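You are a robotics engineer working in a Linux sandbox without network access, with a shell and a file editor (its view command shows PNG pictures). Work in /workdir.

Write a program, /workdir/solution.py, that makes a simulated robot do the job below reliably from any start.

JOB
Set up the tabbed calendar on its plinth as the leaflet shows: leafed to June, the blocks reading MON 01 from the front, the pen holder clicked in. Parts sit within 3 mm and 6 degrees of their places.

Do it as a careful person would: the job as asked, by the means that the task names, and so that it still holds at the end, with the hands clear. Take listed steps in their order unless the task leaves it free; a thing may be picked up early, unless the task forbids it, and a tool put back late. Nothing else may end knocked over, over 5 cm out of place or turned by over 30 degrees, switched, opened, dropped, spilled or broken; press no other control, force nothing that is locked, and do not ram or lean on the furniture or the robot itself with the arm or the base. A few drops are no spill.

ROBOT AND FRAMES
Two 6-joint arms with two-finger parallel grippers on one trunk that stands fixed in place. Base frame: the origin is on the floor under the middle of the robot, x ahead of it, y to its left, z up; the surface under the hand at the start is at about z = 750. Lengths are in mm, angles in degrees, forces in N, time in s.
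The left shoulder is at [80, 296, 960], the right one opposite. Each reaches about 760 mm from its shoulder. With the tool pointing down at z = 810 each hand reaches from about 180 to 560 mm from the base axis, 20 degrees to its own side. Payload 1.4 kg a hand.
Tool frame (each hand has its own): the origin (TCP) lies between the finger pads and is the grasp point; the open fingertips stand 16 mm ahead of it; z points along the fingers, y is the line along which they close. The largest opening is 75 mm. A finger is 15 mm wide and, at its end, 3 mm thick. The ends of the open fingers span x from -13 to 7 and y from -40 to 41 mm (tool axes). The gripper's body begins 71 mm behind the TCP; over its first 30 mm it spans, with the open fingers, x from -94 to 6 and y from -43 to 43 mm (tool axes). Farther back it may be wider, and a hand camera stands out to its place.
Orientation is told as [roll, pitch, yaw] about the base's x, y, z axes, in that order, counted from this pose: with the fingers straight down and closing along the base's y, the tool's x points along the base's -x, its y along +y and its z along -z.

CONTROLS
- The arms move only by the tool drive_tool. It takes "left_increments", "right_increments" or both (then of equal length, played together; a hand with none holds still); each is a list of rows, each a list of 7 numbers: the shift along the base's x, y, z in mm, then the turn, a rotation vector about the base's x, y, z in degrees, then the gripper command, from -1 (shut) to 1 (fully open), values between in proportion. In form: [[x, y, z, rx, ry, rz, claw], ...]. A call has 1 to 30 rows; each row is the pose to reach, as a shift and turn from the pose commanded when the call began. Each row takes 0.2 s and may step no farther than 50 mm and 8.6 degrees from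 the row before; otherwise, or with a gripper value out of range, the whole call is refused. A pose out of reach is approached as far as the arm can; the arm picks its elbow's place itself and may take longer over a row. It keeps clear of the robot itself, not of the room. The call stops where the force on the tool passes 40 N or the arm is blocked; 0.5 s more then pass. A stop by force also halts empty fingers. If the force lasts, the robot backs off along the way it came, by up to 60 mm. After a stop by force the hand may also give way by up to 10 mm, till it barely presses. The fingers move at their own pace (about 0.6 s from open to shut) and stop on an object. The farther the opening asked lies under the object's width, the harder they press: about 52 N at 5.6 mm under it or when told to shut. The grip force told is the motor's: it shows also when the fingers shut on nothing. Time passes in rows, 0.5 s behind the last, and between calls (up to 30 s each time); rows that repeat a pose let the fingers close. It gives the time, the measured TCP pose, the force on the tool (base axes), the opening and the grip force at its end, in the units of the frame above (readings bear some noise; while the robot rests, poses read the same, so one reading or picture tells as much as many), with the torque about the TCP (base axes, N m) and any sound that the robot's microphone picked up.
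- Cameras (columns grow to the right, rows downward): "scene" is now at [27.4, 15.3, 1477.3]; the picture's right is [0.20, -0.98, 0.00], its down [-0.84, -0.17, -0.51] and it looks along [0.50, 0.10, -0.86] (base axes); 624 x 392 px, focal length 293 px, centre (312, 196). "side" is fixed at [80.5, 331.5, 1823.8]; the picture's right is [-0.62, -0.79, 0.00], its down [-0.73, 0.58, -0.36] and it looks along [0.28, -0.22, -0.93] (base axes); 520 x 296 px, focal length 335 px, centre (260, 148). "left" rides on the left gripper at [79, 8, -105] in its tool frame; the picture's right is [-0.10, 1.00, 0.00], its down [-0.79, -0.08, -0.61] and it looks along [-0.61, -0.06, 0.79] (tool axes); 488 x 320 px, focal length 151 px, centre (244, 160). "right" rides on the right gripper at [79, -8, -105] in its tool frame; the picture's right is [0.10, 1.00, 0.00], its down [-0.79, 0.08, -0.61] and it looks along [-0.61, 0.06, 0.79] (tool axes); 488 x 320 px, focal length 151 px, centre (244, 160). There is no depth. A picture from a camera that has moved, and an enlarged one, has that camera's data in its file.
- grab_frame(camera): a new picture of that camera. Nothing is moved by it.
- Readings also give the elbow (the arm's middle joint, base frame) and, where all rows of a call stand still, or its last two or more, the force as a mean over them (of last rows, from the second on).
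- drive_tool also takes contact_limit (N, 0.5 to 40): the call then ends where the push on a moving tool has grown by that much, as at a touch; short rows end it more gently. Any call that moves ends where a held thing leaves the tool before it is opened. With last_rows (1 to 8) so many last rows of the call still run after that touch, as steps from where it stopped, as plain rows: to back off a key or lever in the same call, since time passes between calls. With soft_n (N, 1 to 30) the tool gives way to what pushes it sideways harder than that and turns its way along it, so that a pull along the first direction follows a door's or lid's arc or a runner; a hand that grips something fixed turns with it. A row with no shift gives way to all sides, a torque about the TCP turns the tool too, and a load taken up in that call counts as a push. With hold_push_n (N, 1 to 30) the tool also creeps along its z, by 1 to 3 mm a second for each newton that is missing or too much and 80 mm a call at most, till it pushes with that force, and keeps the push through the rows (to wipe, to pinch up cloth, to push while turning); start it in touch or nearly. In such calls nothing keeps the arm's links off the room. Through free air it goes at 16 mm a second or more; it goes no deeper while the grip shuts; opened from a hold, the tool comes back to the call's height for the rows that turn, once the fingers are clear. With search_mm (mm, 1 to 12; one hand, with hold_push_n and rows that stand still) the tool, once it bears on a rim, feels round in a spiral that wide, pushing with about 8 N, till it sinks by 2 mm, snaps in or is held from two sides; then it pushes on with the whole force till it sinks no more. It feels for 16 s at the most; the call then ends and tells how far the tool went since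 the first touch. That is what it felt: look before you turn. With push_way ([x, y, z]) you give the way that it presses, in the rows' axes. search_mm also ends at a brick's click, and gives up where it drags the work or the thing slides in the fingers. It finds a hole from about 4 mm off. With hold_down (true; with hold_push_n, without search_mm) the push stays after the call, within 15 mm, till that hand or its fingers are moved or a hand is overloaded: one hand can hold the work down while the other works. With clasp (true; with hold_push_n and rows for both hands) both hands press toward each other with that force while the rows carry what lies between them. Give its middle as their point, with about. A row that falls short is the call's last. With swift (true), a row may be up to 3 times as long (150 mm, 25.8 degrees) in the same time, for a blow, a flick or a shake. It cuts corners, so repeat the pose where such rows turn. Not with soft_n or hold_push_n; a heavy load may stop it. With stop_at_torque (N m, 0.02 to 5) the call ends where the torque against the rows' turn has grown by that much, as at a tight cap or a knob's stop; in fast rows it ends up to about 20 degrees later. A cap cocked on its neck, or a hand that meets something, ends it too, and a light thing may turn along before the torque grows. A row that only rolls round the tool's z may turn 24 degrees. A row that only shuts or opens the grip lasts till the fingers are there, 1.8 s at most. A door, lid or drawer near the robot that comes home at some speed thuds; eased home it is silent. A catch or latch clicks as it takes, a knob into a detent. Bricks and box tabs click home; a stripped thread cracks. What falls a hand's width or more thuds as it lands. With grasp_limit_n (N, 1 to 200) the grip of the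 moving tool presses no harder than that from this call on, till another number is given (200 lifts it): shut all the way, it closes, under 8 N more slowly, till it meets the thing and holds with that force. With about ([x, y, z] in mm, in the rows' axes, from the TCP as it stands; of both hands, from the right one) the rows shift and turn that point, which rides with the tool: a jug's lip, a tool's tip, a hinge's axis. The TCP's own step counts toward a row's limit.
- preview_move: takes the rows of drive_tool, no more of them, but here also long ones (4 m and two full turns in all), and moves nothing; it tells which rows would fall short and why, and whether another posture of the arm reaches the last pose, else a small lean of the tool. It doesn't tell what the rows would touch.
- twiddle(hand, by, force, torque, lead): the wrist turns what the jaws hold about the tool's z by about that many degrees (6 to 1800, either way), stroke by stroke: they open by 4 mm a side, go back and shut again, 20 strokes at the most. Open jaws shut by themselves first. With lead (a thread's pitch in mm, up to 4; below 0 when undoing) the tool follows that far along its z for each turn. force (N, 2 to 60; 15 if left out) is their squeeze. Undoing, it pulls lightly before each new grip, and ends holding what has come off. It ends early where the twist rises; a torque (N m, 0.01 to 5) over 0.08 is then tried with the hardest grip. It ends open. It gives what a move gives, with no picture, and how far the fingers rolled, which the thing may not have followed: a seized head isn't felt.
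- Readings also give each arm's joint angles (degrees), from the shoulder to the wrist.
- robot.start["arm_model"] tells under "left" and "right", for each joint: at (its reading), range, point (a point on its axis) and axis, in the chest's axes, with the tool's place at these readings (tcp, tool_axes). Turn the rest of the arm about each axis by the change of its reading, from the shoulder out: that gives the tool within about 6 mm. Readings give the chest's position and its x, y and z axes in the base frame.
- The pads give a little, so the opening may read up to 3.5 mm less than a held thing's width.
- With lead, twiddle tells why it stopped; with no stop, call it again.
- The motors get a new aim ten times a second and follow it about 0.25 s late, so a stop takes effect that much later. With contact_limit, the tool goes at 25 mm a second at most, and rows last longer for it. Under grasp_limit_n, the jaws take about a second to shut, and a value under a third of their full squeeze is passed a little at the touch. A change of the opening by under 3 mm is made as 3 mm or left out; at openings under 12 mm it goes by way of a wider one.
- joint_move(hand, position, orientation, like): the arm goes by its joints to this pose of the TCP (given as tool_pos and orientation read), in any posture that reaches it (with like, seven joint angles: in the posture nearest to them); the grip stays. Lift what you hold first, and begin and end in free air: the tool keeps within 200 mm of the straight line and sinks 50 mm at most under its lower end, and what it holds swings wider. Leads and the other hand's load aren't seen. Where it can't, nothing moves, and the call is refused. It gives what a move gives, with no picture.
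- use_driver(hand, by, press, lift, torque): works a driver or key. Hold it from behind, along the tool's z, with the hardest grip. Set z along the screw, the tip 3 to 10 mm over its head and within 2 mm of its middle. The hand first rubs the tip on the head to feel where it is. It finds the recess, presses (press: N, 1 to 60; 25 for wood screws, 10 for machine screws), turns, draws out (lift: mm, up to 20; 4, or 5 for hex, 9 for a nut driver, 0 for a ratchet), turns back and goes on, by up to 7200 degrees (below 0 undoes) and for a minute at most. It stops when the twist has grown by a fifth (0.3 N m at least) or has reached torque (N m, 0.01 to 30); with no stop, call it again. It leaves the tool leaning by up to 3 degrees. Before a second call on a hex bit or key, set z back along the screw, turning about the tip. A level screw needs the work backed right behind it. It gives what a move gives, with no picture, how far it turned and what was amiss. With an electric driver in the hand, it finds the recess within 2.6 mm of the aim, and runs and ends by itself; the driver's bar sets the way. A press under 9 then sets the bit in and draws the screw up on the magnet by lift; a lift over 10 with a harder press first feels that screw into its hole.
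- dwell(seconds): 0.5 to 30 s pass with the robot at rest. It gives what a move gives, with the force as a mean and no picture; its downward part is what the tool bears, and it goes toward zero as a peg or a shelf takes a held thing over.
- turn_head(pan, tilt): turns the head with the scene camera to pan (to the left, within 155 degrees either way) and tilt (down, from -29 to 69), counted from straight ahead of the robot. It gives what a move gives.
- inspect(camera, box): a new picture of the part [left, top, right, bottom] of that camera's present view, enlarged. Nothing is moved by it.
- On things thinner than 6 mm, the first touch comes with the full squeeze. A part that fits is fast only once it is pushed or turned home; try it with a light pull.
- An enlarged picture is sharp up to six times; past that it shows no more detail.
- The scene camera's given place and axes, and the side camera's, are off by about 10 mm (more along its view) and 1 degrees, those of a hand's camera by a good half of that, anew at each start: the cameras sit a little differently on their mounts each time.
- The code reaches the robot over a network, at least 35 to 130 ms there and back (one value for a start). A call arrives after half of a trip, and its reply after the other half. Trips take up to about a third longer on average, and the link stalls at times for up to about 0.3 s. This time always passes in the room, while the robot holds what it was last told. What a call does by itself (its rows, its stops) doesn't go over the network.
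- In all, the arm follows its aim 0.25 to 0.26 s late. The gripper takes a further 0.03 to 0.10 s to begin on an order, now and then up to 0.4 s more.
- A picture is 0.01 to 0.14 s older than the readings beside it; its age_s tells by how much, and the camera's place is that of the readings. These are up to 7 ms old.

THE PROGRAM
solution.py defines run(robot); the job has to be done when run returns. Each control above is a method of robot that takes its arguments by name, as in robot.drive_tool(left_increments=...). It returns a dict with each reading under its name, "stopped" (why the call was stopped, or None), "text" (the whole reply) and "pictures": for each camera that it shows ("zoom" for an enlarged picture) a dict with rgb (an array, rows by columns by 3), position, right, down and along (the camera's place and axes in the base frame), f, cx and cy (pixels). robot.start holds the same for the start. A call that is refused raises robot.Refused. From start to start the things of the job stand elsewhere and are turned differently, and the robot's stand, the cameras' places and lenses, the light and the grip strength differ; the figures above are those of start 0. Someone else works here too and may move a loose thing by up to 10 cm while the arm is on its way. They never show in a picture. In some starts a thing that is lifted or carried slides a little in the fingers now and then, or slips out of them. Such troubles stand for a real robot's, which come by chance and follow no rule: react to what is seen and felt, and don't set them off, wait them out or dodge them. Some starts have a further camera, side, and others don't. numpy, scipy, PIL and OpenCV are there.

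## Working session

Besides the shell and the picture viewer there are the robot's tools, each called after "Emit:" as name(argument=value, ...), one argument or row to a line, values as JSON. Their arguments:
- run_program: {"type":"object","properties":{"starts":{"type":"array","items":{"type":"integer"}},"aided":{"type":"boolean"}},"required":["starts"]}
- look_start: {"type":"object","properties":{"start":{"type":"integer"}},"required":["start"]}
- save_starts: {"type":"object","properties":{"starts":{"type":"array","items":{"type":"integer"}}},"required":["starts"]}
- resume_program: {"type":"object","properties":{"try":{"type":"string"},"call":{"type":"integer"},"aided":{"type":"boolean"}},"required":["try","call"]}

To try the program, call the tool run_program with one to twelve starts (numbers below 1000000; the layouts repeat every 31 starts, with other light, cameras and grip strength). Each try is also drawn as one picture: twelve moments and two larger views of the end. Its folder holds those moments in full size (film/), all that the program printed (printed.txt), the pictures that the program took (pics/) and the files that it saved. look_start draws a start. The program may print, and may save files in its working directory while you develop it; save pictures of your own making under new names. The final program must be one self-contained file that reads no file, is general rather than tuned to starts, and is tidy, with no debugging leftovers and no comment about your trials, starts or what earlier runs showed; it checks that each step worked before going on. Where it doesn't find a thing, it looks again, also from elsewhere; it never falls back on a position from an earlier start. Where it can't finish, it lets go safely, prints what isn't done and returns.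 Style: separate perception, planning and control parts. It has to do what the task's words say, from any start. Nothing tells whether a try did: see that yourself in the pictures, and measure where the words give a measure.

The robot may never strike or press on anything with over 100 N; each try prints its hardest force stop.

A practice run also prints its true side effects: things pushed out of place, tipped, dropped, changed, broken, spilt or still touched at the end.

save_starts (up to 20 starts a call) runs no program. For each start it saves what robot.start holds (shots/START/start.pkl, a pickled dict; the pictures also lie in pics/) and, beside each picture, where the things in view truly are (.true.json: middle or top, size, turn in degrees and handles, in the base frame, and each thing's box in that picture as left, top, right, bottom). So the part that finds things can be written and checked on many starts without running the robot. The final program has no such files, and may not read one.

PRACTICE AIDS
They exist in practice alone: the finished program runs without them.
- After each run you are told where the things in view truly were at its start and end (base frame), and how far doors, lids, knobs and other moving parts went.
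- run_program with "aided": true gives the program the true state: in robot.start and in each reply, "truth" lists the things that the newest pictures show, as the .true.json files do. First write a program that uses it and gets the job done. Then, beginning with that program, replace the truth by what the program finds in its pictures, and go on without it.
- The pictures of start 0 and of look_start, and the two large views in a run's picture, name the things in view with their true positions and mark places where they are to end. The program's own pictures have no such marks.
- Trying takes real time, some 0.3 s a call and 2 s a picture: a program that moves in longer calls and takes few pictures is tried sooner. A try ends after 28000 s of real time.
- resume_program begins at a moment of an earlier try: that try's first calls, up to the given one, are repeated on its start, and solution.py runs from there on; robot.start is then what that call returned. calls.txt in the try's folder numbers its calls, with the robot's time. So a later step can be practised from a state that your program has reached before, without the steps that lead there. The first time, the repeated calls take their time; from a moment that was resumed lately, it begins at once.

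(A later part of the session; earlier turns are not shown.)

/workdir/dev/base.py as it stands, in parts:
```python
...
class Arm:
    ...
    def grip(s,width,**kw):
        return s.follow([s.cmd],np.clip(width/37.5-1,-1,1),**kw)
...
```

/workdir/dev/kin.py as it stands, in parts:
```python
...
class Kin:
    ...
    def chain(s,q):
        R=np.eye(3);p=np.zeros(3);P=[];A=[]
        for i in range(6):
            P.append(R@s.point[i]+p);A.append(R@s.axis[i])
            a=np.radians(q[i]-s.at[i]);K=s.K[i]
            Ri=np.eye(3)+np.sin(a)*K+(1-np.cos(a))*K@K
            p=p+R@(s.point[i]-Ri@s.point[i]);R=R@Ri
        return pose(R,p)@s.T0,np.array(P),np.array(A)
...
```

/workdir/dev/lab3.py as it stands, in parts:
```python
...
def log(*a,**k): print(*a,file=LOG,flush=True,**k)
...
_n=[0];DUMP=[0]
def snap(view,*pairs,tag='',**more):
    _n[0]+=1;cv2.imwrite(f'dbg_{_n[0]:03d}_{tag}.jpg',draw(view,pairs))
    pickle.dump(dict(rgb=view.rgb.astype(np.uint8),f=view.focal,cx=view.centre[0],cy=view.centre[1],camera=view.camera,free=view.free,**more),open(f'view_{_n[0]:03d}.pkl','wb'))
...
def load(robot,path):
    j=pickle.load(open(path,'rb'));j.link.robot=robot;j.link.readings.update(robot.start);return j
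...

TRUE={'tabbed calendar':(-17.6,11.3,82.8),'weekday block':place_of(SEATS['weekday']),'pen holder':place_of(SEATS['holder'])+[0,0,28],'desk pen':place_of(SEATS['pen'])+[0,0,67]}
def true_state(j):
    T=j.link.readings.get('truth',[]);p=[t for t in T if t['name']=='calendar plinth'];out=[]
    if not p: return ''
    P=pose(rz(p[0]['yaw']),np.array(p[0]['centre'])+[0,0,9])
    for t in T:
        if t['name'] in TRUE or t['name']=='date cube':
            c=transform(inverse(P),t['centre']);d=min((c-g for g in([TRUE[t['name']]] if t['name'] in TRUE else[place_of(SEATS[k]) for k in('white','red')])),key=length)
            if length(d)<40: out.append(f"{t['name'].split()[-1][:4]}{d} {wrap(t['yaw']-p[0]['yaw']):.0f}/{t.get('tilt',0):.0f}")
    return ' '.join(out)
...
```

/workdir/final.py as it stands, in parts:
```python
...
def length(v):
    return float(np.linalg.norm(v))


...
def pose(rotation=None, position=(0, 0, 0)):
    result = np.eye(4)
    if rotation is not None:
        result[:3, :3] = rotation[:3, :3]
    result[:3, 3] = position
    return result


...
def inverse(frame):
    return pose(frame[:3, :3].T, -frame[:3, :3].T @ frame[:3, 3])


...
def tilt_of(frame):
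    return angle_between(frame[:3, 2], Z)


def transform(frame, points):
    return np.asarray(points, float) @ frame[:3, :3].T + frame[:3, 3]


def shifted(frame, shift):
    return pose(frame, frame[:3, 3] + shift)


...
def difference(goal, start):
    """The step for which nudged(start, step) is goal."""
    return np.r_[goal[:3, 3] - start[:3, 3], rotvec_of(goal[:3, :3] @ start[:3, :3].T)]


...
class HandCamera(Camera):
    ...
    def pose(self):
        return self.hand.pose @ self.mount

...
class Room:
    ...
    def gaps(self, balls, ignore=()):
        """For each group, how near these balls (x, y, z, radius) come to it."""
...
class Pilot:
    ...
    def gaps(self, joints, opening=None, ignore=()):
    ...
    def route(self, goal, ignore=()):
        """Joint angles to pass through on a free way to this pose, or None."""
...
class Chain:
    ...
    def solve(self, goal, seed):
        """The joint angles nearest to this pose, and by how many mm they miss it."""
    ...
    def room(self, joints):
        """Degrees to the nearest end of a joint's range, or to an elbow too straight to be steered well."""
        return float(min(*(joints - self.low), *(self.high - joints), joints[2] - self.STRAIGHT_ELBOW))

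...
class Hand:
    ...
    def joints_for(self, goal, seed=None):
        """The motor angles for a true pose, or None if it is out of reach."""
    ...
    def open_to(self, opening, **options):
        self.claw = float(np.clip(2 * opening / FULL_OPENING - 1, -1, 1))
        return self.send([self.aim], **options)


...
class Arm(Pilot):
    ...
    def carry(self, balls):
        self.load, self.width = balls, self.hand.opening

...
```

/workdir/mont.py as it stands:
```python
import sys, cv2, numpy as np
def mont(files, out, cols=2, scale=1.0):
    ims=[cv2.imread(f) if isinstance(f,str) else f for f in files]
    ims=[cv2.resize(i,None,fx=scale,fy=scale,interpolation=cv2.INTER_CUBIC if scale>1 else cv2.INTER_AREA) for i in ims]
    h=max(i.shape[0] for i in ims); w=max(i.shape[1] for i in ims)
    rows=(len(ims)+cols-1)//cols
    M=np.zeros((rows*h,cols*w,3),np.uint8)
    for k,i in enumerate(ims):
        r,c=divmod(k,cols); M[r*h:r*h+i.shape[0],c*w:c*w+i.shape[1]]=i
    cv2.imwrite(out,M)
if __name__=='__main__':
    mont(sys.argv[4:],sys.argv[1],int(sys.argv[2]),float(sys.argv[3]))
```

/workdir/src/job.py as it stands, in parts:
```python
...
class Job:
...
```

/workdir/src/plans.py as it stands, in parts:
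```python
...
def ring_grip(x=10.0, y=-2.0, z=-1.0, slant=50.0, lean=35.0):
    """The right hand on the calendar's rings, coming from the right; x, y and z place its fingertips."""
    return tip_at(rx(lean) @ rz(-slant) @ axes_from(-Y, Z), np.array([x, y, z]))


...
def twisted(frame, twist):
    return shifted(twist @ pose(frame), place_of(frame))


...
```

```bash
cd /workdir && cat dev/wrap.py | head; cat > dev/drops.py <<'E'
from lab3 import *
import lab3,survey as _survey
def hook(names,seed=0):
    todo=set(names);carry=Job.carry_to
    def carry_to(j,arm,name,goal,pace):
        if name not in todo: return carry(j,arm,name,goal,pace)
        todo.discard(name);hand=arm.hand;rng=np.random.default_rng([seed,int(j.link.readings['clock']*10)])
        def follow(path,**o):
            del hand.follow
            k=int(rng.uniform(0.1,0.9)*len(path));hand.follow(path[:k+1],learn=False)
            hand.claw=min(1,2*(hand.opening+25)/75-1);hand.follow((path[k+1:]+path[-1:]*3)[:3],learn=False);hand.open_to(0);hand.open_to(0)
            log('## DROPPED',name,k,len(path),'call',j.link.robot._n-1);return False
        hand.follow=follow
        return carry(j,arm,name,goal,pace)
    Job.carry_to=carry_to
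def watch():
    cp=_survey.changed_places
    def changed_places(view,before):
        r=cp(view,before);snap(view,tag='changes',before=before.rgb.astype(np.uint8));log(f' [{lab3._n[0]}] changes',np.array(r).round().tolist());return r
    _survey.changed_places=changed_places
    seat=Job.seat
    def seat2(j,name):
        f=j.layout[name];mid=transform(f,PART_SIZES[name][2]/2*Z*(name in ROD_SIZES));key={'weekday':'weekday block','holder':'pen holder','pen':'desk pen'}.get(name,'date cube')
        t=min((t for t in j.link.readings.get('truth',[]) if t['name']==key),key=lambda t:length(t['centre']-mid),default=None)
        if t and not any(a.carries for a in j.arms): log('## at',name,transform(inverse(j.layout['plinth']),mid).round(),'err',mid-t['centre'],'tilt',round(tilt_of(f)),t.get('tilt',0))
        return seat(j,name)
    Job.seat=seat2;seat2.__name__='seat'
    grasp=Job.grasp
    def grasp2(j,m):
        log('## move',m.name,m.arm.name[0],'grip',round(-np.sign(m.grip[0,2])*(180-tilt_of(m.grip))),'tool',round(180-tilt_of(twisted(j.layout[m.name],m.twist)@m.grip)),'to',m.base,round(tilt_of(m.end)));return grasp(j,m)
    Job.grasp=grasp2
    st=Job.is_seated
    def is_seated(j,name):
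        DUMP[0]=1;return st(j,name)
    Job.is_seated=is_seated
E
cat > rd <<'E'
#!/bin/bash
# rd NAMES SEED [RUN CALL ...]: dev wrapper that drops these parts once
n=$1; s=$2; shift 2; /workdir/rs "$@"
echo "import drops; drops.watch(); drops.hook('$n'.split(','),$s)" >> /workdir/solution.py
E
cat > sd <<'E'
#!/bin/bash
for x in $(ls -d /workdir/runs/$1*); do echo "== $(basename $x)"; grep -E '^## (at|move|TROUBLE|DROPPED)|HALT' $x/log.txt | awk '{a[NR]=$0} END{for(i=1;i<=NR;i++){ if (a[i+1]~/DROPPED/||a[i+2]~/DROPPED/||a[i-1]~/DROPPED/) continue; print a[i]}}' | sed -E 's/ +/ /g; s/^## //; s/\[ /[/g; s/ t [0-9.]+ .*//; s/\. / /g; s/\.\]/]/g; s/DROPPED ([a-z]+) .* call/D \1/; s/^(at|move) [a-z]+/ \1/' | uniq -w 45 | cut -c1-150| awk '/^ move/{printf " |%s",$0;next}{printf "\n%s",$0}' | tail -n +2; echo; grep '^## ' $x/log.txt | grep -E 'cale\[' | tail -1 | sed -E 's/.* t [0-9.]+ /END /; s/ +/ /g; s/\[ /[/g'; rm -rf $x/pics; done
E
chmod +x rd sd; ./rd weekday,white,red,holder,pen 0; cat solution.py
```

```text
import sys; sys.path.insert(0,'/workdir/dev')
from lab3 import *
import sys; sys.path.insert(0,'/workdir/dev')
from lab3 import *
import drops; drops.watch(); drops.hook('weekday,white,red,holder,pen'.split(','),0)
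```

Emit:
run_program(
  starts=[41,43,45,46],
  aided=true,
)

```text
start 41: the program ran to its end; ended at 744 s after 655 calls; force stops 0; side effects: none; picture: runs/063_start41/film.png
truly, at the start (base frame, mm): calendar plinth middle [466.0, 62.0, 764.0], turned -90.0 degrees; date cube middle [303.0, -261.0, 770.0], turned -145.0 degrees; tabbed calendar middle [433.0, 400.0, 794.0], turned -90.0 degrees; weekday block middle [378.0, -217.0, 770.0], turned -101.0 degrees; date cube middle [401.0, -339.0, 769.0], turned -60.0 degrees; desk pen middle [537.0, -230.0, 827.0], turned -90.0 degrees; pen holder middle [538.0, -172.0, 807.0], turned -90.0 degrees; pen middle [400.0, -605.0, 755.0], turned 5.0 degrees; pen middle [440.0, -560.0, 755.0], turned -10.0 degrees; desk pad middle [438.0, 100.0, 752.0], turned -90.0 degrees; highlighter middle [420.0, -655.0, 759.0], turned -4.0 degrees; back board middle [422.0, 400.0, 792.0], turned to -0.0 degrees (shut 0.0, open 28.0); tabbed january leaf middle [442.0, 398.0, 798.0], turned to -0.0 degrees (shut 0.0, open 329.0); tabbed march leaf middle [443.0, 398.0, 798.0], turned to -0.0 degrees (shut 0.0, open 329.0); tabbed may leaf middle [443.0, 398.0, 797.0], turned to -0.0 degrees (shut 0.0, open 329.0); tabbed july leaf middle [443.0, 398.0, 797.0], turned to -0.0 degrees (shut 0.0, open 329.0)
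truly, at the end (base frame, mm): calendar plinth middle [466.0, 62.0, 764.0], turned -90.0 degrees; date cube middle [303.0, -261.0, 770.0], turned -145.0 degrees; tabbed calendar middle [476.0, 80.0, 855.0], turned -90.0 degrees; weekday block middle [416.0, 109.0, 788.0], turned -91.0 degrees; date cube middle [403.0, 44.0, 782.0], turned -90.0 degrees; desk pen middle [537.0, -230.0, 827.0], turned -90.0 degrees; pen holder middle [427.0, -74.0, 801.0], turned -78.0 degrees; memo block middle [461.0, 400.0, 773.0], turned -91.0 degrees; pen middle [400.0, -605.0, 755.0], turned 5.0 degrees; pen middle [440.0, -560.0, 755.0], turned -10.0 degrees; highlighter middle [420.0, -655.0, 759.0], turned -4.0 degrees; pad of post slips middle [370.0, -800.0, 754.0], turned -86.0 degrees; sticky notes middle [590.0, -630.0, 755.0], turned -78.0 degrees
truly, parts that move: back board turns from 0 (shut) to 28 (open) degrees: -0 at the start, -0 to 28 on the way, 28 at the end; tabbed january leaf turns from 0 (shut) to 329 (open) degrees: -0 at the start, -0 to 329.6 on the way, 329.2 at the end; tabbed march leaf turns from 0 (shut) to 329 (open) degrees: -0 at the start, -0 to 329.2 on the way, 329.2 at the end; tabbed may leaf turns from 0 (shut) to 329 (open) degrees: -0 at the start, -0 to 329.2 on the way, 329.2 at the end; tabbed july leaf turns from 0 (shut) to 329 (open) degrees: -0 at the start, -0 to -0 on the way, -0 at the end; tabbed february leaf turns from 0 (shut) to 329 (open) degrees: -0 at the start, -0 to 329.6 on the way, 329.2 at the end; tabbed april leaf turns from 0 (shut) to 329 (open) degrees: -0 at the start, -0 to 329.2 on the way, 329.2 at the end; tabbed june leaf turns from 0 (shut) to 329 (open) degrees: -0 at the start, -0 to -0 on the way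, -0 at the end
Trouble: the weekday block is not where it was.
Trouble: the weekday block slipped from the right hand.
Trouble: the weekday block is nowhere to be seen.
Trouble: the weekday block is nowhere to be seen.
Trouble: the weekday block is nowhere to be seen.
Trouble: the weekday block is nowhere to be seen.
Trouble: the weekday block is nowhere to be seen.
Trouble: the white cube is out of reach.
Trouble: the white cube is out of reach.
Trouble: the white cube is out of reach.
Trouble: the white cube is out of reach.
Trouble: the white cube is out of reach.
Trouble: the white cube is out of reach.
Trouble: the white cube is out of reach.
Trouble: the red cube slipped from the right hand.
Trouble: the pen holder slipped from the right hand.
Trouble: the pen holder is out of reach.
Trouble: the pen holder is out of reach.
Trouble: the pen holder is out of reach.
Trouble: the pen holder is out of reach.
Trouble: the pen holder is out of reach.
Not done: seating the pen holder; seating the desk pen.

start 43: the program crashed; ended at 428 s after 316 calls; force stops 0; side effects: none; picture: runs/063_start43/film.png
truly, at the start (base frame, mm): calendar plinth middle [409.0, 61.0, 764.0], turned 80.0 degrees; date cube middle [542.0, -315.0, 769.0], turned 128.0 degrees; tabbed calendar middle [377.0, 339.0, 794.0], turned -91.0 degrees; weekday block middle [306.0, -270.0, 770.0], turned -83.0 degrees; date cube middle [252.0, -299.0, 770.0], turned -155.0 degrees; desk pen middle [475.0, -292.0, 827.0], turned -90.0 degrees; pen holder middle [476.0, -234.0, 807.0], turned -91.0 degrees; desk pad middle [379.0, 39.0, 752.0], turned -91.0 degrees; tabbed january leaf middle [386.0, 337.0, 798.0], turned to -0.0 degrees (shut 0.0, open 329.0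); tabbed march leaf middle [386.0, 337.0, 798.0], turned to -0.0 degrees (shut 0.0, open 329.0); drilled block middle [476.0, -262.0, 772.0], turned -91.0 degrees; tabbed may leaf middle [386.0, 337.0, 797.0], turned to -0.0 degrees (shut 0.0, open 329.0); back board middle [366.0, 339.0, 792.0], turned to -0.0 degrees (shut 0.0, open 28.0); tabbed july leaf middle [387.0, 337.0, 797.0], turned to -0.0 degrees (shut 0.0, open 329.0); tabbed september leaf middle [387.0, 337.0, 796.0], turned to -0.0 degrees (shut 0.0, open 329.0); tabbed november leaf middle [387.0, 337.0, 796.0], turned to -0.0 degrees (shut 0.0, open 329.0)
truly, at the end (base frame, mm): calendar plinth middle [405.0, -1.0, 764.0], turned -89.0 degrees; date cube middle [542.0, -315.0, 769.0], turned 128.0 degrees; tabbed calendar middle [416.0, 18.0, 855.0], turned -90.0 degrees; weekday block middle [342.0, 78.0, 782.0], turned -89.0 degrees; date cube middle [252.0, -299.0, 770.0], turned -155.0 degrees; desk pen middle [475.0, -292.0, 827.0], turned -91.0 degrees; pen holder middle [476.0, -234.0, 807.0], turned -91.0 degrees; pen middle [390.0, -610.0, 755.0], turned -10.0 degrees; memo block middle [406.0, 339.0, 773.0], turned -91.0 degrees; pen middle [350.0, -655.0, 755.0], turned 5.0 degrees; highlighter middle [370.0, -705.0, 759.0], turned -4.0 degrees; drilled block middle [476.0, -262.0, 772.0], turned -91.0 degrees; sticky notes middle [540.0, -680.0, 755.0], turned -78.0 degrees; pad of post slips middle [320.0, -850.0, 754.0], turned -86.0 degrees
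truly, parts that move: tabbed january leaf turns from 0 (shut) to 329 (open) degrees: -0 at the start, -0 to 329.4 on the way, 329.2 at the end; tabbed march leaf turns from 0 (shut) to 329 (open) degrees: -0 at the start, -0 to 329.4 on the way, 329.2 at the end; tabbed may leaf turns from 0 (shut) to 329 (open) degrees: -0 at the start, -0 to 329.2 on the way, 329.2 at the end; back board turns from 0 (shut) to 28 (open) degrees: -0 at the start, -0 to 28 on the way, 28 at the end; tabbed july leaf turns from 0 (shut) to 329 (open) degrees: -0 at the start, -0 to -0 on the way, -0 at the end; tabbed september leaf turns from 0 (shut) to 329 (open) degrees: -0 at the start, -0 to -0 on the way, -0 at the end; tabbed november leaf turns from 0 (shut) to 329 (open) degrees: -0 at the start, -0 to -0 on the way, -0 at the end; tabbed february leaf turns from 0 (shut) to 329 (open) degrees: -0 at the start, -0 to 329.4 on the way, 329.2 at the end
Trouble: the left hand missed the calendar.
Trouble: the weekday block slipped from the right hand.
Traceback (most recent call last):
  File "/workdir/src/job.py", line 505, in run
    undone = job.do()
  File "/workdir/src/job.py", line 490, in do
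    done = self.achieve(*steps[title])
  File "/workdir/dev/lab3.py", line 100, in ach
    return _ach(j,w(is_done,1),w(attempt,0),tries)
  File "/workdir/src/job.py", line 467, in achieve
    if is_done():
       ~~~~~~~^^
  File "/workdir/dev/lab3.py", line 87, in g
    try: r=f()
           ~^^
  File "/workdir/dev/drops.py", line 34, in is_seated
    DUMP[0]=1;return st(j,name)
                     ~~^^^^^^^^
  File "/workdir/src/job.py", line 272, in is_seated
    self.find(name)
    ~~~~~~~~~^^^^^^
  File "/workdir/src/job.py", line 45, in find
    need(any(self.survey.find(name, camera) for camera in self.cameras()), f"the {TITLES[name]} is nowhere to be seen")
         ~~~^^^^^^^^^^^^^^^^^^^^^^^^^^^^^^^^^^^^^^^^^^^^^^^^^^^^^^^^^^^^^
  File "/workdir/src/job.py", line 45, in <genexpr>
    need(any(self.survey.find(name, camera) for camera in self.cameras()), f"the {TITLES[name]} is nowhere to be seen")
             ~~~~~~~~~~~~~~~~^^^^^^^^^^^^^^
  File "/workdir/src/survey.py", line 172, in find
    for guess, rough in self.guesses(camera, name):
                        ~~~~~~~~~~~~^^^^^^^^^^^^^^
  File "/workdir/src/survey.py", line 163, in guesses
    yield from ((guess, True) for guess in self.changes(name))
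  File "/workdir/src/survey.py", line 163, in <genexpr>
    yield from ((guess, True) for guess in self.changes(name))
                                           ~~~~~~~~~~~~^^^^^^
  File "/workdir/src/survey.py", line 103, in changes
    view.hide(transform(self.layout[name], box_corners(*box)), 0)
                        ~~~~~~~~~~~^^^^^^
  File "/workdir/src/plans.py", line 15, in __getitem__
    return self.poses[name]
           ~~~~~~~~~~^^^^^^
KeyError: 'white'

start 45: the program ran to its end; ended at 274 s after 189 calls; force stops 0; side effects: none; picture: runs/063_start45/film.png
truly, at the start (base frame, mm): calendar plinth middle [512.0, 116.0, 764.0], turned -90.0 degrees; date cube middle [352.0, 155.0, 770.0], turned 13.0 degrees; tabbed calendar middle [482.0, 454.0, 794.0], turned -90.0 degrees; weekday block middle [412.0, -156.0, 770.0], turned -82.0 degrees; date cube middle [362.0, -175.0, 770.0], turned 99.0 degrees; desk pen middle [581.0, -177.0, 827.0], turned -90.0 degrees; pen holder middle [582.0, -119.0, 807.0], turned -90.0 degrees; desk pad middle [484.0, 154.0, 752.0], turned -90.0 degrees; pen middle [450.0, -555.0, 755.0], turned 5.0 degrees; pen middle [490.0, -510.0, 755.0], turned -10.0 degrees; highlighter middle [470.0, -605.0, 759.0], turned -4.0 degrees; back board middle [471.0, 454.0, 792.0], turned to -0.0 degrees (shut 0.0, open 28.0); tabbed january leaf middle [491.0, 452.0, 798.0], turned to -0.0 degrees (shut 0.0, open 329.0); tabbed march leaf middle [491.0, 452.0, 798.0], turned to -0.0 degrees (shut 0.0, open 329.0); tabbed may leaf middle [492.0, 452.0, 797.0], turned to -0.0 degrees (shut 0.0, open 329.0); tabbed july leaf middle [492.0, 452.0, 797.0], turned to -0.0 degrees (shut 0.0, open 329.0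)
truly, at the end (base frame, mm): calendar plinth middle [512.0, 116.0, 764.0], turned -90.0 degrees; date cube middle [352.0, 155.0, 770.0], turned 13.0 degrees; tabbed calendar middle [305.0, 423.0, 755.0], turned -119.0 degrees; weekday block middle [412.0, -156.0, 770.0], turned -82.0 degrees; date cube middle [362.0, -175.0, 770.0], turned 99.0 degrees; desk pen middle [581.0, -177.0, 827.0], turned -90.0 degrees; pen holder middle [582.0, -119.0, 807.0], turned -90.0 degrees; tabbed february leaf middle [312.0, 420.0, 761.0], turned to -0.0 degrees (shut 0.0, open 329.0); tabbed april leaf middle [312.0, 420.0, 761.0], turned to -0.0 degrees (shut 0.0, open 329.0); tabbed january leaf middle [310.0, 417.0, 761.0], turned to -0.0 degrees (shut 0.0, open 329.0); tabbed june leaf middle [313.0, 420.0, 760.0], turned to -0.0 degrees (shut 0.0, open 329.0); tabbed march leaf middle [311.0, 417.0, 760.0], turned to -0.0 degrees (shut 0.0, open 329.0); tabbed august leaf middle [313.0, 420.0, 760.0], turned to -0.0 degrees (shut 0.0, open 329.0); tabbed may leaf middle [311.0, 417.0, 760.0], turned to -0.0 degrees (shut 0.0, open 329.0); tabbed october leaf middle [314.0, 420.0, 759.0], turned to -0.0 degrees (shut 0.0, open 329.0); tabbed july leaf middle [311.0, 417.0, 759.0], turned to -0.0 degrees (shut 0.0, open 329.0)
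truly, parts that move: back board turns from 0 (shut) to 28 (open) degrees: -0 at the start, -0 to -0 on the way, -0 at the end; tabbed january leaf turns from 0 (shut) to 329 (open) degrees: -0 at the start, -0 to -0 on the way, -0 at the end; tabbed march leaf turns from 0 (shut) to 329 (open) degrees: -0 at the start, -0 to -0 on the way, -0 at the end; tabbed may leaf turns from 0 (shut) to 329 (open) degrees: -0 at the start, -0 to -0 on the way, -0 at the end; tabbed july leaf turns from 0 (shut) to 329 (open) degrees: -0 at the start, -0 to -0 on the way, -0 at the end; tabbed february leaf turns from 0 (shut) to 329 (open) degrees: -0 at the start, -0 to -0 on the way, -0 at the end; tabbed april leaf turns from 0 (shut) to 329 (open) degrees: -0 at the start, -0 to -0 on the way, -0 at the end; tabbed june leaf turns from 0 (shut) to 329 (open) degrees: -0 at the start, -0 to -0 on the way, -0 at the end
Trouble: there is no way for the calendar.
Trouble: there is no way for the calendar.
Trouble: there is no way for the calendar.
Trouble: there is no way for the calendar.
Trouble: there is no way for the calendar.
Trouble: there is no way for the calendar.
Not done: standing the calendar in the grooves; leafing to June; centring the calendar; seating the weekday block; seating the white cube; seating the red cube; seating the pen holder; seating the desk pen.

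start 46: the program ran to its end; ended at 700 s after 628 calls; force stops 0; side effects: set pen on the floor; picture: runs/063_start46/film.png
truly, at the start (base frame, mm): calendar plinth middle [443.0, -32.0, 764.0], turned -108.0 degrees; date cube middle [348.0, -393.0, 770.0], turned 172.0 degrees; tabbed calendar middle [426.0, 301.0, 794.0], turned -90.0 degrees; weekday block middle [363.0, -309.0, 770.0], turned -82.0 degrees; date cube middle [447.0, -275.0, 770.0], turned 163.0 degrees; desk pen middle [532.0, -328.0, 827.0], turned -90.0 degrees; pen holder middle [533.0, -270.0, 807.0], turned -90.0 degrees; desk pad middle [432.0, 2.0, 752.0], turned -90.0 degrees; back board middle [415.0, 301.0, 792.0], turned to -0.0 degrees (shut 0.0, open 28.0); tabbed january leaf middle [435.0, 300.0, 798.0], turned to -0.0 degrees (shut 0.0, open 329.0); tabbed march leaf middle [435.0, 300.0, 798.0], turned to -0.0 degrees (shut 0.0, open 329.0); tabbed may leaf middle [436.0, 300.0, 797.0], turned to -0.0 degrees (shut 0.0, open 329.0); tabbed july leaf middle [436.0, 300.0, 797.0], turned to -0.0 degrees (shut 0.0, open 329.0); tabbed september leaf middle [436.0, 300.0, 796.0], turned to -0.0 degrees (shut 0.0, open 329.0); tabbed november leaf middle [437.0, 300.0, 796.0], turned to -0.0 degrees (shut 0.0, open 329.0); tabbed february leaf middle [435.0, 303.0, 798.0], turned to -0.0 degrees (shut 0.0, open 329.0)
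truly, at the end (base frame, mm): calendar plinth middle [454.0, -41.0, 764.0], turned -90.0 degrees; date cube middle [392.0, -18.0, 782.0], turned -90.0 degrees; tabbed calendar middle [465.0, -24.0, 855.0], turned -90.0 degrees; weekday block middle [392.0, 39.0, 782.0], turned -90.0 degrees; date cube middle [391.0, -58.0, 782.0], turned -90.0 degrees; desk pen middle [103.0, -293.0, 5.0], turned 101.0 degrees; pen holder middle [401.0, -175.0, 791.0], turned 93.0 degrees; memo block middle [443.0, 302.0, 773.0], turned -95.0 degrees; pen middle [440.0, -660.0, 755.0], turned -10.0 degrees; pen middle [400.0, -705.0, 755.0], turned 5.0 degrees; highlighter middle [420.0, -755.0, 759.0], turned -4.0 degrees; drilled block middle [532.0, -301.0, 772.0], turned -90.0 degrees
truly, parts that move: back board turns from 0 (shut) to 28 (open) degrees: -0 at the start, -0 to 27.7 on the way, 27.7 at the end; tabbed january leaf turns from 0 (shut) to 329 (open) degrees: -0 at the start, -0 to 330 on the way, 329.4 at the end; tabbed march leaf turns from 0 (shut) to 329 (open) degrees: -0 at the start, -0 to 329.9 on the way, 329.4 at the end; tabbed may leaf turns from 0 (shut) to 329 (open) degrees: -0 at the start, -0 to 329.5 on the way, 329.4 at the end; tabbed july leaf turns from 0 (shut) to 329 (open) degrees: -0 at the start, -0 to -0 on the way, -0 at the end; tabbed september leaf turns from 0 (shut) to 329 (open) degrees: -0 at the start, -0 to -0 on the way, -0 at the end; tabbed november leaf turns from 0 (shut) to 329 (open) degrees: -0 at the start, -0 to -0 on the way, -0 at the end; tabbed february leaf turns from 0 (shut) to 329 (open) degrees: -0 at the start, -0 to 330 on the way, 329.4 at the end
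Trouble: the weekday block slipped from the right hand.
Trouble: the weekday block slipped from the fingers.
Trouble: the white cube slipped from the right hand.
Trouble: the red cube slipped from the right hand.
Trouble: the pen holder slipped from the right hand.
Trouble: the desk pen slipped from the right hand.
Trouble: the desk pen missed its holder.
Trouble: the desk pen missed its holder.
Trouble: the desk pen missed its holder.
Trouble: the desk pen missed its holder.
Trouble: the desk pen missed its holder.
Trouble: there is no way for the desk pen.
Not done: seating the desk pen.
```

```bash
cd /workdir && ./sd 063_start4[16]; grep -E '^##' runs/063_start45/log.txt | sed -n 4,8p | cut -c1-120; grep -B3 -A3 swing_open runs/063_start45/log.txt | head -8 | cut -c1-110; grep -v settled runs/063_start45/trace.txt | awk '$1>72 && $1<96' | cut -c1-110
```

```text
== 063_start41
 at [280 -88 -3] err [-11.3 -12.9 -0.3] tilt 1 0 | move r grip 30 tool 30 to plinth 0
TROUBLE seat_weekday the weekday block is not where it was call 179
D weekday 205
TROUBLE is_seated_weekday the weekday block is nowhere to be seen call 258
 at [324 -163 -3] err [-11.7 -12.7 0 ] tilt 2 0
TROUBLE seat_white the white cube is out of reach call 460
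 at [324 -163 -3] err [-11.7 -12.7 0.1] tilt 2 0
TROUBLE seat_white the white cube is out of reach call 463
 at [324 -163 -3] err [-11.7 -12.6 0.1] tilt 2 0
TROUBLE seat_white the white cube is out of reach call 466
 at [324 -163 -3] err [-11.7 -12.6 0.1] tilt 2 0
TROUBLE seat_white the white cube is out of reach call 469
 at [324 -163 -3] err [-11.7 -12.6 0.1] tilt 2 0
TROUBLE seat_white the white cube is out of reach call 472
 at [324 -163 -3] err [-11.7 -12.6 0.1] tilt 2 0
TROUBLE seat_white the white cube is out of reach call 475
 at [324 -163 -3] err [-11.7 -12.6 0.2] tilt 2 0
TROUBLE seat_white the white cube is out of reach call 478
D red 496
 at [386 -65 -3] err [-11.7 -13.2 0.1] tilt 3 0 | move r grip 0 tool 3 to pad 0
 at [333 -56 -3] err [-12 -12.5 0 ] tilt 2 0 | move r grip 0 tool 29 to plinth 0
D holder 590
 at [137 -39 10] err [-10.7 -13.9 -17.9] tilt 94 0 | move l grip -130 tool 36 to pad 94
 at [139 -33 -2] err [-4.2 -15.2 -30.2] tilt 95 0
TROUBLE seat_holder the pen holder is out of reach call 620
 at [139 -33 -2] err [-4.3 -15.5 -30.5] tilt 95 0
TROUBLE seat_holder the pen holder is out of reach call 627
 at [139 -33 -3] err [-4.3 -15.5 -30.6] tilt 95 0
TROUBLE seat_holder the pen holder is out of reach call 634
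 at [139 -33 -3] err [-4.4 -15.5 -30.8] tilt 96 0
TROUBLE seat_holder the pen holder is out of reach call 641
 at [139 -33 -3] err [-4.4 -15.5 -31 ] tilt 96 0
TROUBLE seat_holder the pen holder is out of reach call 648
END cale[-0.4 -1.3 -0.8] 0/76 bloc[32.6 12.4 5.7] -1/0 cube[-0.3 -0.6 -0.3] 0/0 hold[1.9 14.4 10. ] 12/0
== 063_start46
D weekday 205
 at [203 -58 -3] err [4 -7.7 0.1] tilt 1 0 | move r grip 0 tool 30 to plinth 0
 HALT right stopped in row 4 (right hand): the held thing left the tool; the commanded pose is now the measured one [7.1 10 132.1 11.9 81 -18.1]
TROUBLE seat_weekday the weekday block slipped from the fingers call 225
 at [203 -58 -3] err [4.2 -7.1 0.1] tilt 1 0 | move r grip 0 tool 30 to plinth 0
D white 283
 at [50 -67 14] err [6 -6.9 -0.9] tilt 0 0 | move l grip -15 tool 15 to plinth 0
D red 348
 at [234 -30 -3] err [4.7 -8 -0.1] tilt 1 0 | move r grip 15 tool 16 to plinth 0
D holder 407
 at [147 -48 27] err [5.6 -7.1 -0.9] tilt 1 0 | move r grip 0 tool 1 to plinth 0
D pen 481
 at [188 68 -13] err [-1.6 -11.9 0.4] tilt 90 90 | move r grip 50 tool 40 to plinth 0
TROUBLE seat_pen the desk pen missed its holder call 521
 HALT right right hand out of reach, approached as far as the arm can row 6 (row 6: the arm would meet the other arm; short by 22.0 mm and 0.0 degrees
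TROUBLE seat_pen there is no way for the desk pen call 614
END cube[-0.3 0.4 -0.3] 0/0 cale[0.6 -0.3 -0.8] 0/76 bloc[-0.4 0.4 -0.3] 0/0 cube[-1.3 -0.6 -0.3] 0/0 hold[-0.1 0.4 0. ] -177/1
## plinth_faces_front True  call 50 t 61.9 
## calendar_stands False  call 50 t 61.9 
## TROUBLE stand_calendar there is no way for the calendar call 80 t 105.0 [39.6, 11.5]
## calendar_stands False  call 82 t 105.0 
## TROUBLE stand_calendar there is no way for the calendar call 95 t 127.2 [39.6, 11.5]
 [31] lift_calendar 0.91 188 [-2.4  4.  -1.8 -0.   0.6  0.4] sp [0.2 0.1 0.1]
 [32] take_by_rings 0.86 199 [-3.3  0.3 -4.6  1.2  0.9 -0.6] sp [0.1 0.2 0.3]
 [33] take_by_rings 0.78 190 [ 3.9 -3.1 -2.1  0.4  0.4 -0.3] sp [0.1 0.2 0.1]
 [34] swing_open 0.84 205 [-3.   3.5  4.1 -2.3 -3.3 -1. ] sp [0.2 0.1 0.3]
## TROUBLE stand_calendar there is no way for the calendar call 80 t 105.0 [39.6, 11.5]
## calendar_stands False  call 82 t 105.0 
 [37] sight_large_plinth 0.39 106 [-0.  0. -0. -0. -0. -0.] sp [0.2 0.1 0.3]
--
73 96.4 r 3 close_in/glide/send2 [485.7, -34.9, 944.3] [84.5, -28.4, -6.1] w 50.0 0.0 F [3.3, 0.2, -1.4]  
74 97.2 r 1 settle/settle/send2 [485.0, -35.7, 946.2] [85.1, -28.7, -6.1] w 50.0 0.1 F [-2.6, -0.5, 1.0]  
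75 98.4 r 1 take_by_rings/open_to/send2 [484.2, -35.2, 946.2] [85.0, -28.2, -6.0] w 11.5 53.9 F [-0.6, -1.4, 1
76 99.2 l 1 let_go/relax/send2 [405.0, 165.0, 989.8] [-79.4, -20.3, 16.4] w 3.7 54.4 F [-3.5, 0.9, -2.1]  
77 100.3 l 1 let_go/open_to/send2 [405.0, 165.2, 989.9] [-79.4, -20.3, 16.4] w 40.0 0.1 F [-0.6, 0.3, 0.1]  
78 101.7 l 4 let_go/glide/send2 [383.9, 232.3, 996.7] [-78.5, -20.1, 16.4] w 39.6 0.1 F [-2.6, -3.6, -0.1]  
79 105.0 l 13 park/go/send2 [252.5, 498.1, 1012.6] [1.8, -2.6, -0.6] w 39.6 0.0 F [-0.2, -0.6, -2.8]  
93 127.2 l 13 cameras/go/send2 [370.8, 203.0, 953.7] [-21.8, 7.9, 76.2] w 39.6 0.2 F [2.5, 1.3, 1.6]  
```

```bash
cd /workdir && cat > /tmp/t.py <<'E'
from lab3 import *
import warnings;warnings.simplefilter('ignore')
j=pickle.load(open('/workdir/runs/063_start45/state_82.pkl','rb'));a=j.right;h=a.hand
goal=shifted(j.layout['plinth']@SETTING@j.grip,45*Z)
s=h.joints;e=h.joints_for(goal,s);print(s,e,h.chain.low,h.chain.high)
for q in (s,e): print({k:round(v) for k,v in a.gaps(q).items() if v<60})
for t in np.linspace(0,1,11): print(round(t,1),{k:round(v) for k,v in a.gaps(s+(e-s)*t).items() if v<30})
t=time.time();print([a.route(goal) is not None for _ in range(5)],time.time()-t)
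print(h.pose@inverse(j.grip))
E
./py /tmp/t.py; ./dbg 063_start45 1 0.8 dbg_036
```

```text
[ 12.4  39.7 105.8 -43.1  21.2  49.4] None [-148.  -88.    2.  -88.    2. -118.] [173. 118. 175.  88. 178. 118.]
{}
dbg_036_trouble_head.jpgTraceback (most recent call last):
  File "/tmp/t.py", line 6, in <module>
    for q in (s,e): print({k:round(v) for k,v in a.gaps(q).items() if v<60})
                                                 ~~~~~~^^^
  File "/workdir/src/room.py", line 95, in gaps
    tool, arm = self.arm_balls(joints)
                ~~~~~~~~~~~~~~^^^^^^^^
  File "/workdir/src/room.py", line 86, in arm_balls
    tool, points, axes = self.hand.chain.links(joints + self.hand.offsets[:6])
                                               ~~~~~~~^~~~~~~~~~~~~~~~~~~~~~~
TypeError: unsupported operand type(s) for +: 'NoneType' and 'float'
```

View /tmp/a.png

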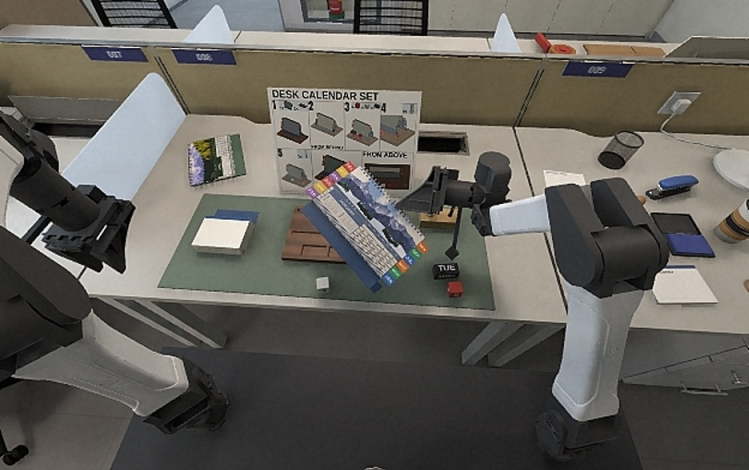

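```bash
cd /workdir && cat > /tmp/t.py <<'E'
from lab3 import *
import warnings;warnings.simplefilter('ignore')
j=pickle.load(open('/workdir/runs/063_start45/state_82.pkl','rb'));a=j.right;h=a.hand
print(h.offsets,difference(j.grip,ring_grip()))
for up in(0,25,45):
    goal=shifted(j.layout['plinth']@SETTING@j.grip,up*Z);print(h.chain.solve(shifted(goal,-h.offsets[6:]),h.joints))
h.offsets*=0
for p in ([520,125],[520,-90],[400,125],[400,-95]):
    P=pose(rz(-90),[*p,773]);print(p)
    for x,slant in((10,50),(10,58),(10,66),(10,74),(35,50),(35,60)):
        g=ring_grip(x,slant=slant);q=[h.joints_for(shifted(P@SETTING@g,u*Z)) for u in(0,45)]
        print('  ',x,slant,q[1],[None if k is None else round(h.chain.room(k)) for k in q])
E
./py /tmp/t.py
```

```text
[  0.4   0.7  -0.3  -4.1   0.3  -5.6 -18.4   3.9   1. ] [ 0.6  0.2  0.6 -4.2 -0.1 -0.4]
(array([ 33.9,  59. ,  37.7,  39.3,  57.8, -50.5]), 0.009327685725243397)
(array([ 33.9,  62.6,  25. ,  48.4,  57.8, -50.5]), 0.01780848354728531)
(array([ 33.9,  67.7,  10.6,  56.9,  57.9, -50.1]), 3.222354348474336)
[520, 125]
   10 50 [ 35.9  57.3  31.6  44.3  61.  -51.3] [22, 6]
   10 58 [ 33.8  50.6  49.   28.5  53.3 -49.6] [33, 23]
   10 66 [ 31.9  48.   59.3  14.7  45.7 -46.5] [40, 33]
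   10 74 [ 30.1  47.5  66.8  -0.   38.6 -41.4] [37, 37]
   35 50 [ 33.7  50.4  44.3  39.4  59.4 -53.1] [30, 18]
   35 60 [ 31.   45.6  58.8  23.3  49.5 -50.8] [41, 33]
[520, -90]
   10 50 [ 13.1  31.   74.7  40.7  46.1 -72.9] [44, 44]
   10 58 [ 10.5  31.5  77.7  36.1  37.  -73.6] [35, 35]
   10 66 [  8.2  32.7  80.2  31.   28.  -73.5] [26, 26]
   10 74 [  6.4  34.6  82.5  24.3  19.2 -71.7] [17, 17]
   35 50 [ 10.   30.4  75.1  43.4  44.4 -76.7] [41, 41]
   35 60 [  6.7  31.8  77.6  39.5  33.  -78.4] [31, 31]
[400, 125]
   10 50 [ 44.9  27.4  83.2  19.8  67.8 -44.6] [65, 57]
   10 58 [ 42.6  25.2  91.4   8.   60.3 -43.4] [58, 58]
   10 66 [ 40.3  24.6  98.3  -4.6  53.  -41. ] [51, 51]
   10 74 [ 38.2  25.7 103.9 -18.7  46.  -36.8] [44, 44]
   35 50 [ 42.6  23.6  88.6  18.8  66.  -46.3] [64, 63]
   35 60 [ 39.5  21.6  97.9   4.6  56.3 -44.6] [54, 54]
[400, -95]
   10 50 [ 17.    4.3 110.3  28.8  48.3 -68.6] [46, 46]
   10 58 [ 13.4   5.1 113.4  23.8  38.7 -69.8] [37, 37]
   10 66 [ 10.3   6.8 116.1  18.   29.2 -70. ] [27, 27]
   10 74 [  7.8   9.3 118.7  10.4  20.1 -68.5] [18, 18]
   35 50 [ 12.7   3.6 110.5  32.5  45.9 -73.4] [44, 44]
   35 60 [  8.3   5.3 113.3  28.2  33.8 -76. ] [32, 32]
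```

```bash
cd /workdir && grep white runs/063_start43/log.txt | head -8 | cut -c1-90; grep -n -A14 'DROPPED weekday' runs/063_start41/log.txt | cut -c1-100 | sed 's/ sp .*//'; grep -n -A22 'DROPPED holder' runs/063_start41/log.txt | cut -c1-100| sed 's/ sp .*//'; grep -B8 -m1 'TROUBLE seat_weekday' runs/063_start41/log.txt | cut -c1-100| sed 's/ sp .*//'
```

```text
 [12] sight_block_white 0.52 17 [-0.6 -0.6 -0.  -3.5  0.8  3.6] sp [0.5 0.3 0.6]
 [13] sight_block_white 0.5 17 [ 2.6 -0.5  0.1 -3.9  0.7 -5.9] sp [0.5 0.3 0.6]
 [14] sight_block_white 0.08 3 [-1.3  0.3 -0.  -0.5  0.6 -1.2] sp [0.5 0.7 0.6]
 [15] sight_block_white 0.12 5 [ 0.7 -2.6  0.1 -0.3 -0.3 -1.1] sp [1.5 0.5 0.6]
 [16] sight_block_white 0.0 0 [0. 0. 0. 0. 0. 0.] sp [3.  3.  0.6]
 [17] sight_block_white 0.0 0 [0. 0. 0. 0. 0. 0.] sp [3.  3.  0.6]
 [18] sight_block_white 0.0 0 [0. 0. 0. 0. 0. 0.] sp [3.  3.  0.6]
 [19] sight_block_white 0.0 0 [0. 0. 0. 0. 0. 0.] sp [3.  3.  0.6]
99:## DROPPED weekday 16 19 call 205
100-## TROUBLE seat_weekday the weekday block slipped from the right hand call 205 t 276.4 [0.0, 0.0
101- [77] sight_large_plinth 0.67 81 [ 0.  -0.  -0.1 -0.   0.  -0. ]
102- [78] sight_block_weekday 0.0 0 [0. 0. 0. 0. 0. 0.]
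103- [79] changes [[309.0, 182.0], [521.0, 205.0]]
104- [80] sight_block_weekday 0.52 23 [ 1.2 -0.   0.  -3.  -4.9 -2.4]
105- [81] sight_block_weekday 0.4 18 [ 0.2  0.4 -0.  -1.   1.2 -1.3]
106- [82] sight_block_weekday 0.53 21 [-2.1  0.4 -0.   0.8 -1.8  0.4]
107- [83] sight_block_weekday 0.53 21 [-2.1  0.4 -0.   0.8 -1.8  0.4]
108- [84] sight_block_weekday 0.08 5 [ 0.7 -0.2  0.  -0.5  0.5 -0.6]
109- [85] sight_block_weekday 0.13 7 [-1.1  1.  -0.  -1.1 -0.2  0.9]
110- [86] sight_block_weekday 0.14 8 [-1.5 -2.1  0.  -1.7  0.9  4.4]
111- [87] sight_block_weekday 0.14 8 [-1.5 -2.1  0.  -1.7  0.9  4.4]
112- [88] sight_block_weekday 0.52 31 [ 0.   0.1  0.   0.5 -0.8  5.5]
113- [89] sight_block_weekday 0.33 19 [ 2.5 -1.   0.   1.7  0.1  5.9]
459:## DROPPED holder 12 15 call 590
460-## TROUBLE seat_holder the pen holder slipped from the right hand call 590 t 697.1 [0.0, 0.0]
461- [405] sight_large_plinth 0.71 66 [-0.  -0.  -0.1  0.   0.  -0. ]
462- [406] sight_large_rack 0.92 46 [-0.1 -0.1 -0.1  0.  -0.   0. ]
463- [407] sight_socketed_holder 0.12 8 [ 0.1  0.1  0.  -0.3 -0.2 -0. ]
464- [408] sight_large_plinth 0.71 67 [ 0.  -0.  -0.1  0.   0.   0. ]
465- [409] sight_socketed_holder 0.32 24 [-0.2 -0.1 -0.1 -2.9 -3.7  0. ]
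466- [410] changes [[409.0, 184.0], [465.0, 143.0]]
467- [411] sight_rod_holder 0.58 25 [ 2.6  0.3  0.   0.1  0.2 -4.3]
468- [412] sight_rod_holder 0.61 26 [ 2.4 -0.3  0.   0.1 -0.  -5.2]
469-## is_seated_holder False [  6.8 -13.3  22.  -77.7  68.3  72.1] call 604 t 705.0 cale[-0.4 -1.3 
470-## at holder [137. -39.  10.] err [-10.7 -13.9 -17.9] tilt 94 0
471-## move holder l grip -130 tool 36 to pad 94
472- [413] sight_rod_holder 0.58 23 [ 20.3   0.9 -11.9  -0.8   0.4   5.1]
473-## seat_holder None  call 612 t 726.2 
474- [414] sight_large_plinth 0.71 61 [ 0.  -0.  -0.1  0.   0.   0. ]
475- [415] sight_large_plinth 0.71 62 [-0.   0.  -0.1 -0.   0.  -0. ]
476- [416] sight_socketed_holder 0.31 22 [ 0.4  0.6  0.2 -0.9 -2.4 -0. ]
477- [417] sight_large_rack 1.0 51 [-0.  -0.  -0.1  0.  -0.   0. ]
478- [418] sight_socketed_holder 0.09 6 [-0.2 -0.  -0.1 -0.2 -0.1  0. ]
479- [419] sight_rod_holder 0.65 28 [-13.9  -1.1  -0.2  -0.    0.1  -7.2]
480-## is_seated_holder False [  7.   -6.9  10.  -76.6  69.7  70.1] call 620 t 731.4 cale[-0.4 -1.3 
481-## at holder [139. -33.  -2.] err [ -4.2 -15.2 -30.2] tilt 95 0
## calendar_is_centred True [ 0.1 -1.1  0. ] m5 call 171 t 241.7 cale[-0.4 -1.3 -0.8] 0/76
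 [63] sight_large_plinth 0.75 90 [ 0.  -0.  -0.1 -0.   0.   0. ]
 [64] sight_block_weekday 0.89 53 [ 0.1 -0.3 -0.4  1.6 -0.3  0.8]
## is_seated_weekday False [359.3 -25.7 -12.6   0.8  -0.1 -11. ] call 173 t 241.7 cale[-0.4 -1.3 -0.
## at weekday [280. -88.  -3.] err [-11.3 -12.9  -0.3] tilt 1 0
## move weekday r grip 30 tool 30 to plinth 0
 [65] sight_block_weekday 0.0 0 [-0.1 -0.7 -0.3  0.2  0.  -0.1]
 [66] sight_block_weekday 0.0 0 [0. 0. 0. 0. 0. 0.]
## TROUBLE seat_weekday the weekday block is not where it was call 179 t 249.6 [0.0, 46.4]
```

```bash
cd /workdir && python3 mont.py /tmp/a.png 3 0.55 runs/063_start43/dbg_012* runs/063_start41/dbg_08[02]* runs/063_start41/dbg_41[23]* runs/063_start41/dbg_088*
```

```text
[ WARN:0@0.005] global loadsave.cpp:275 findDecoder imread_('runs/063_start43/dbg_012*'): can't open/read file: check file path/integrity
Traceback (most recent call last):
  File "/workdir/mont.py", line 12, in <module>
    mont(sys.argv[4:],sys.argv[1],int(sys.argv[2]),float(sys.argv[3]))
    ~~~~^^^^^^^^^^^^^^^^^^^^^^^^^^^^^^^^^^^^^^^^^^^^^^^^^^^^^^^^^^^^^^
  File "/workdir/mont.py", line 4, in mont
    ims=[cv2.resize(i,None,fx=scale,fy=scale,interpolation=cv2.INTER_CUBIC if scale>1 else cv2.INTER_AREA) for i in ims]
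         ~~~~~~~~~~^^^^^^^^^^^^^^^^^^^^^^^^^^^^^^^^^^^^^^^^^^^^^^^^^^^^^^^^^^^^^^^^^^^^^^^^^^^^^^^^^^^^^^^
cv2.error: OpenCV(4.12.0) /io/opencv/modules/imgproc/src/resize.cpp:4208: error: (-215:Assertion failed) !ssize.empty() in function 'resize'
```

View /tmp/a.png

```text
The path /tmp/a.png does not exist. Please provide a valid path.
```

```bash
cd /workdir && ls runs/063_start43 | grep -E '01[23]'; python3 mont.py /tmp/a.png 3 0.55 $(ls runs/063_start43/dbg_01[23]* 2>/dev/null) runs/063_start41/dbg_08[02]* runs/063_start41/dbg_41[23]* runs/063_start41/dbg_088*; grep inspect runs/063_start43/calls.txt | sed -n 9,15p | cut -c1-100; ls runs/063_start43/pics | grep png | sed -n 14,24p | tr '\n' ' '
```

```text
13 11.4 s inspect
14 11.6 s inspect
15 11.7 s inspect
16 11.8 s inspect
17 12.0 s inspect
18 12.2 s inspect
19 12.6 s inspect
014_zoom.png 015_zoom.png 016_zoom.png 017_zoom.png 019_zoom.png 020_zoom.png 021_zoom.png 022_zoom.png 023_zoom.png 024_zoom.png 025_zoom.png 
```

View /tmp/a.png

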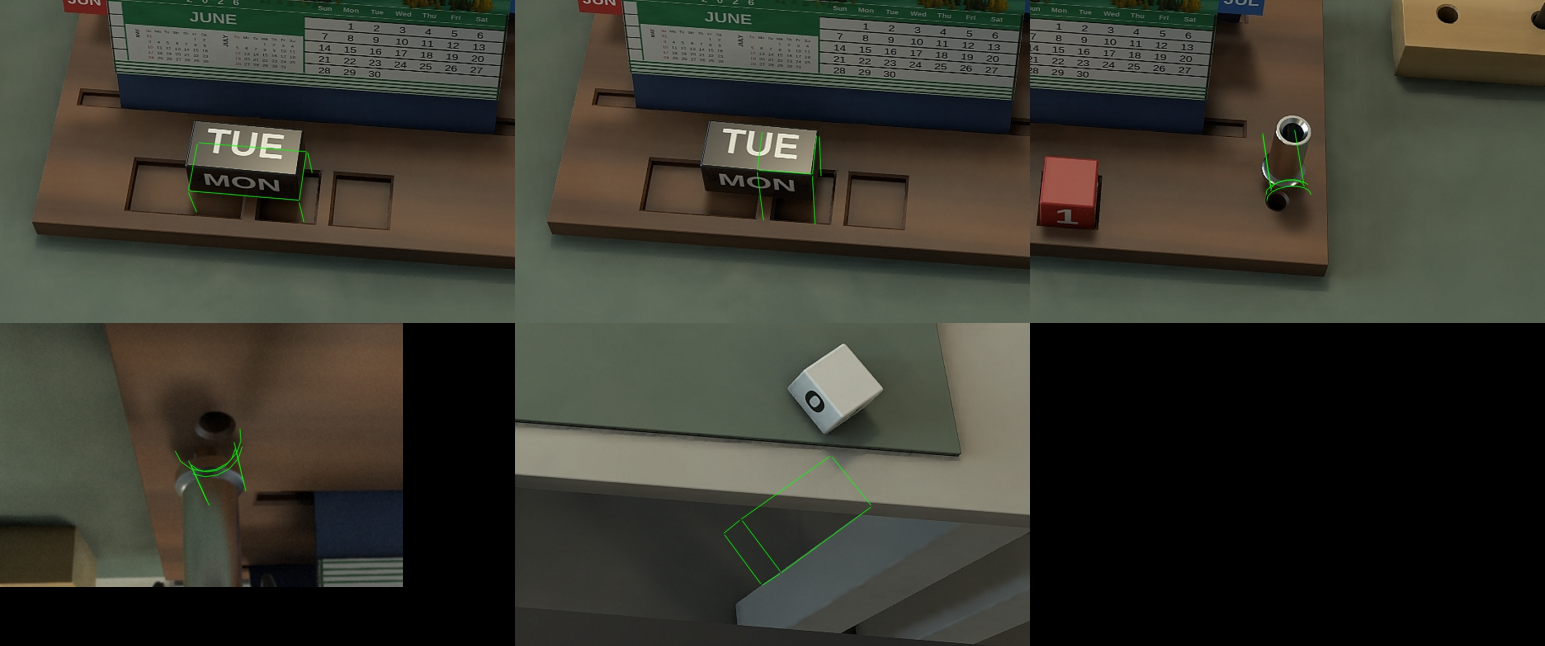

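```bash
cd /workdir && python3 mont.py /tmp/a.png 3 0.7 runs/063_start43/pics/01[123]_zoom.png;  grep white runs/063_start43/log.txt | sed -n 9,30p | cut -c1-60; ls runs/063_start43/pics | head -30 | grep png | tr '\n' ' '
```

```text
000_left.png 000_right.png 000_scene.png 000_side.png 005_scene.png 006_zoom.png 007_zoom.png 008_zoom.png 009_zoom.png 010_zoom.png 011_zoom.png 012_zoom.png 013_zoom.png 014_zoom.png 015_zoom.png 
```

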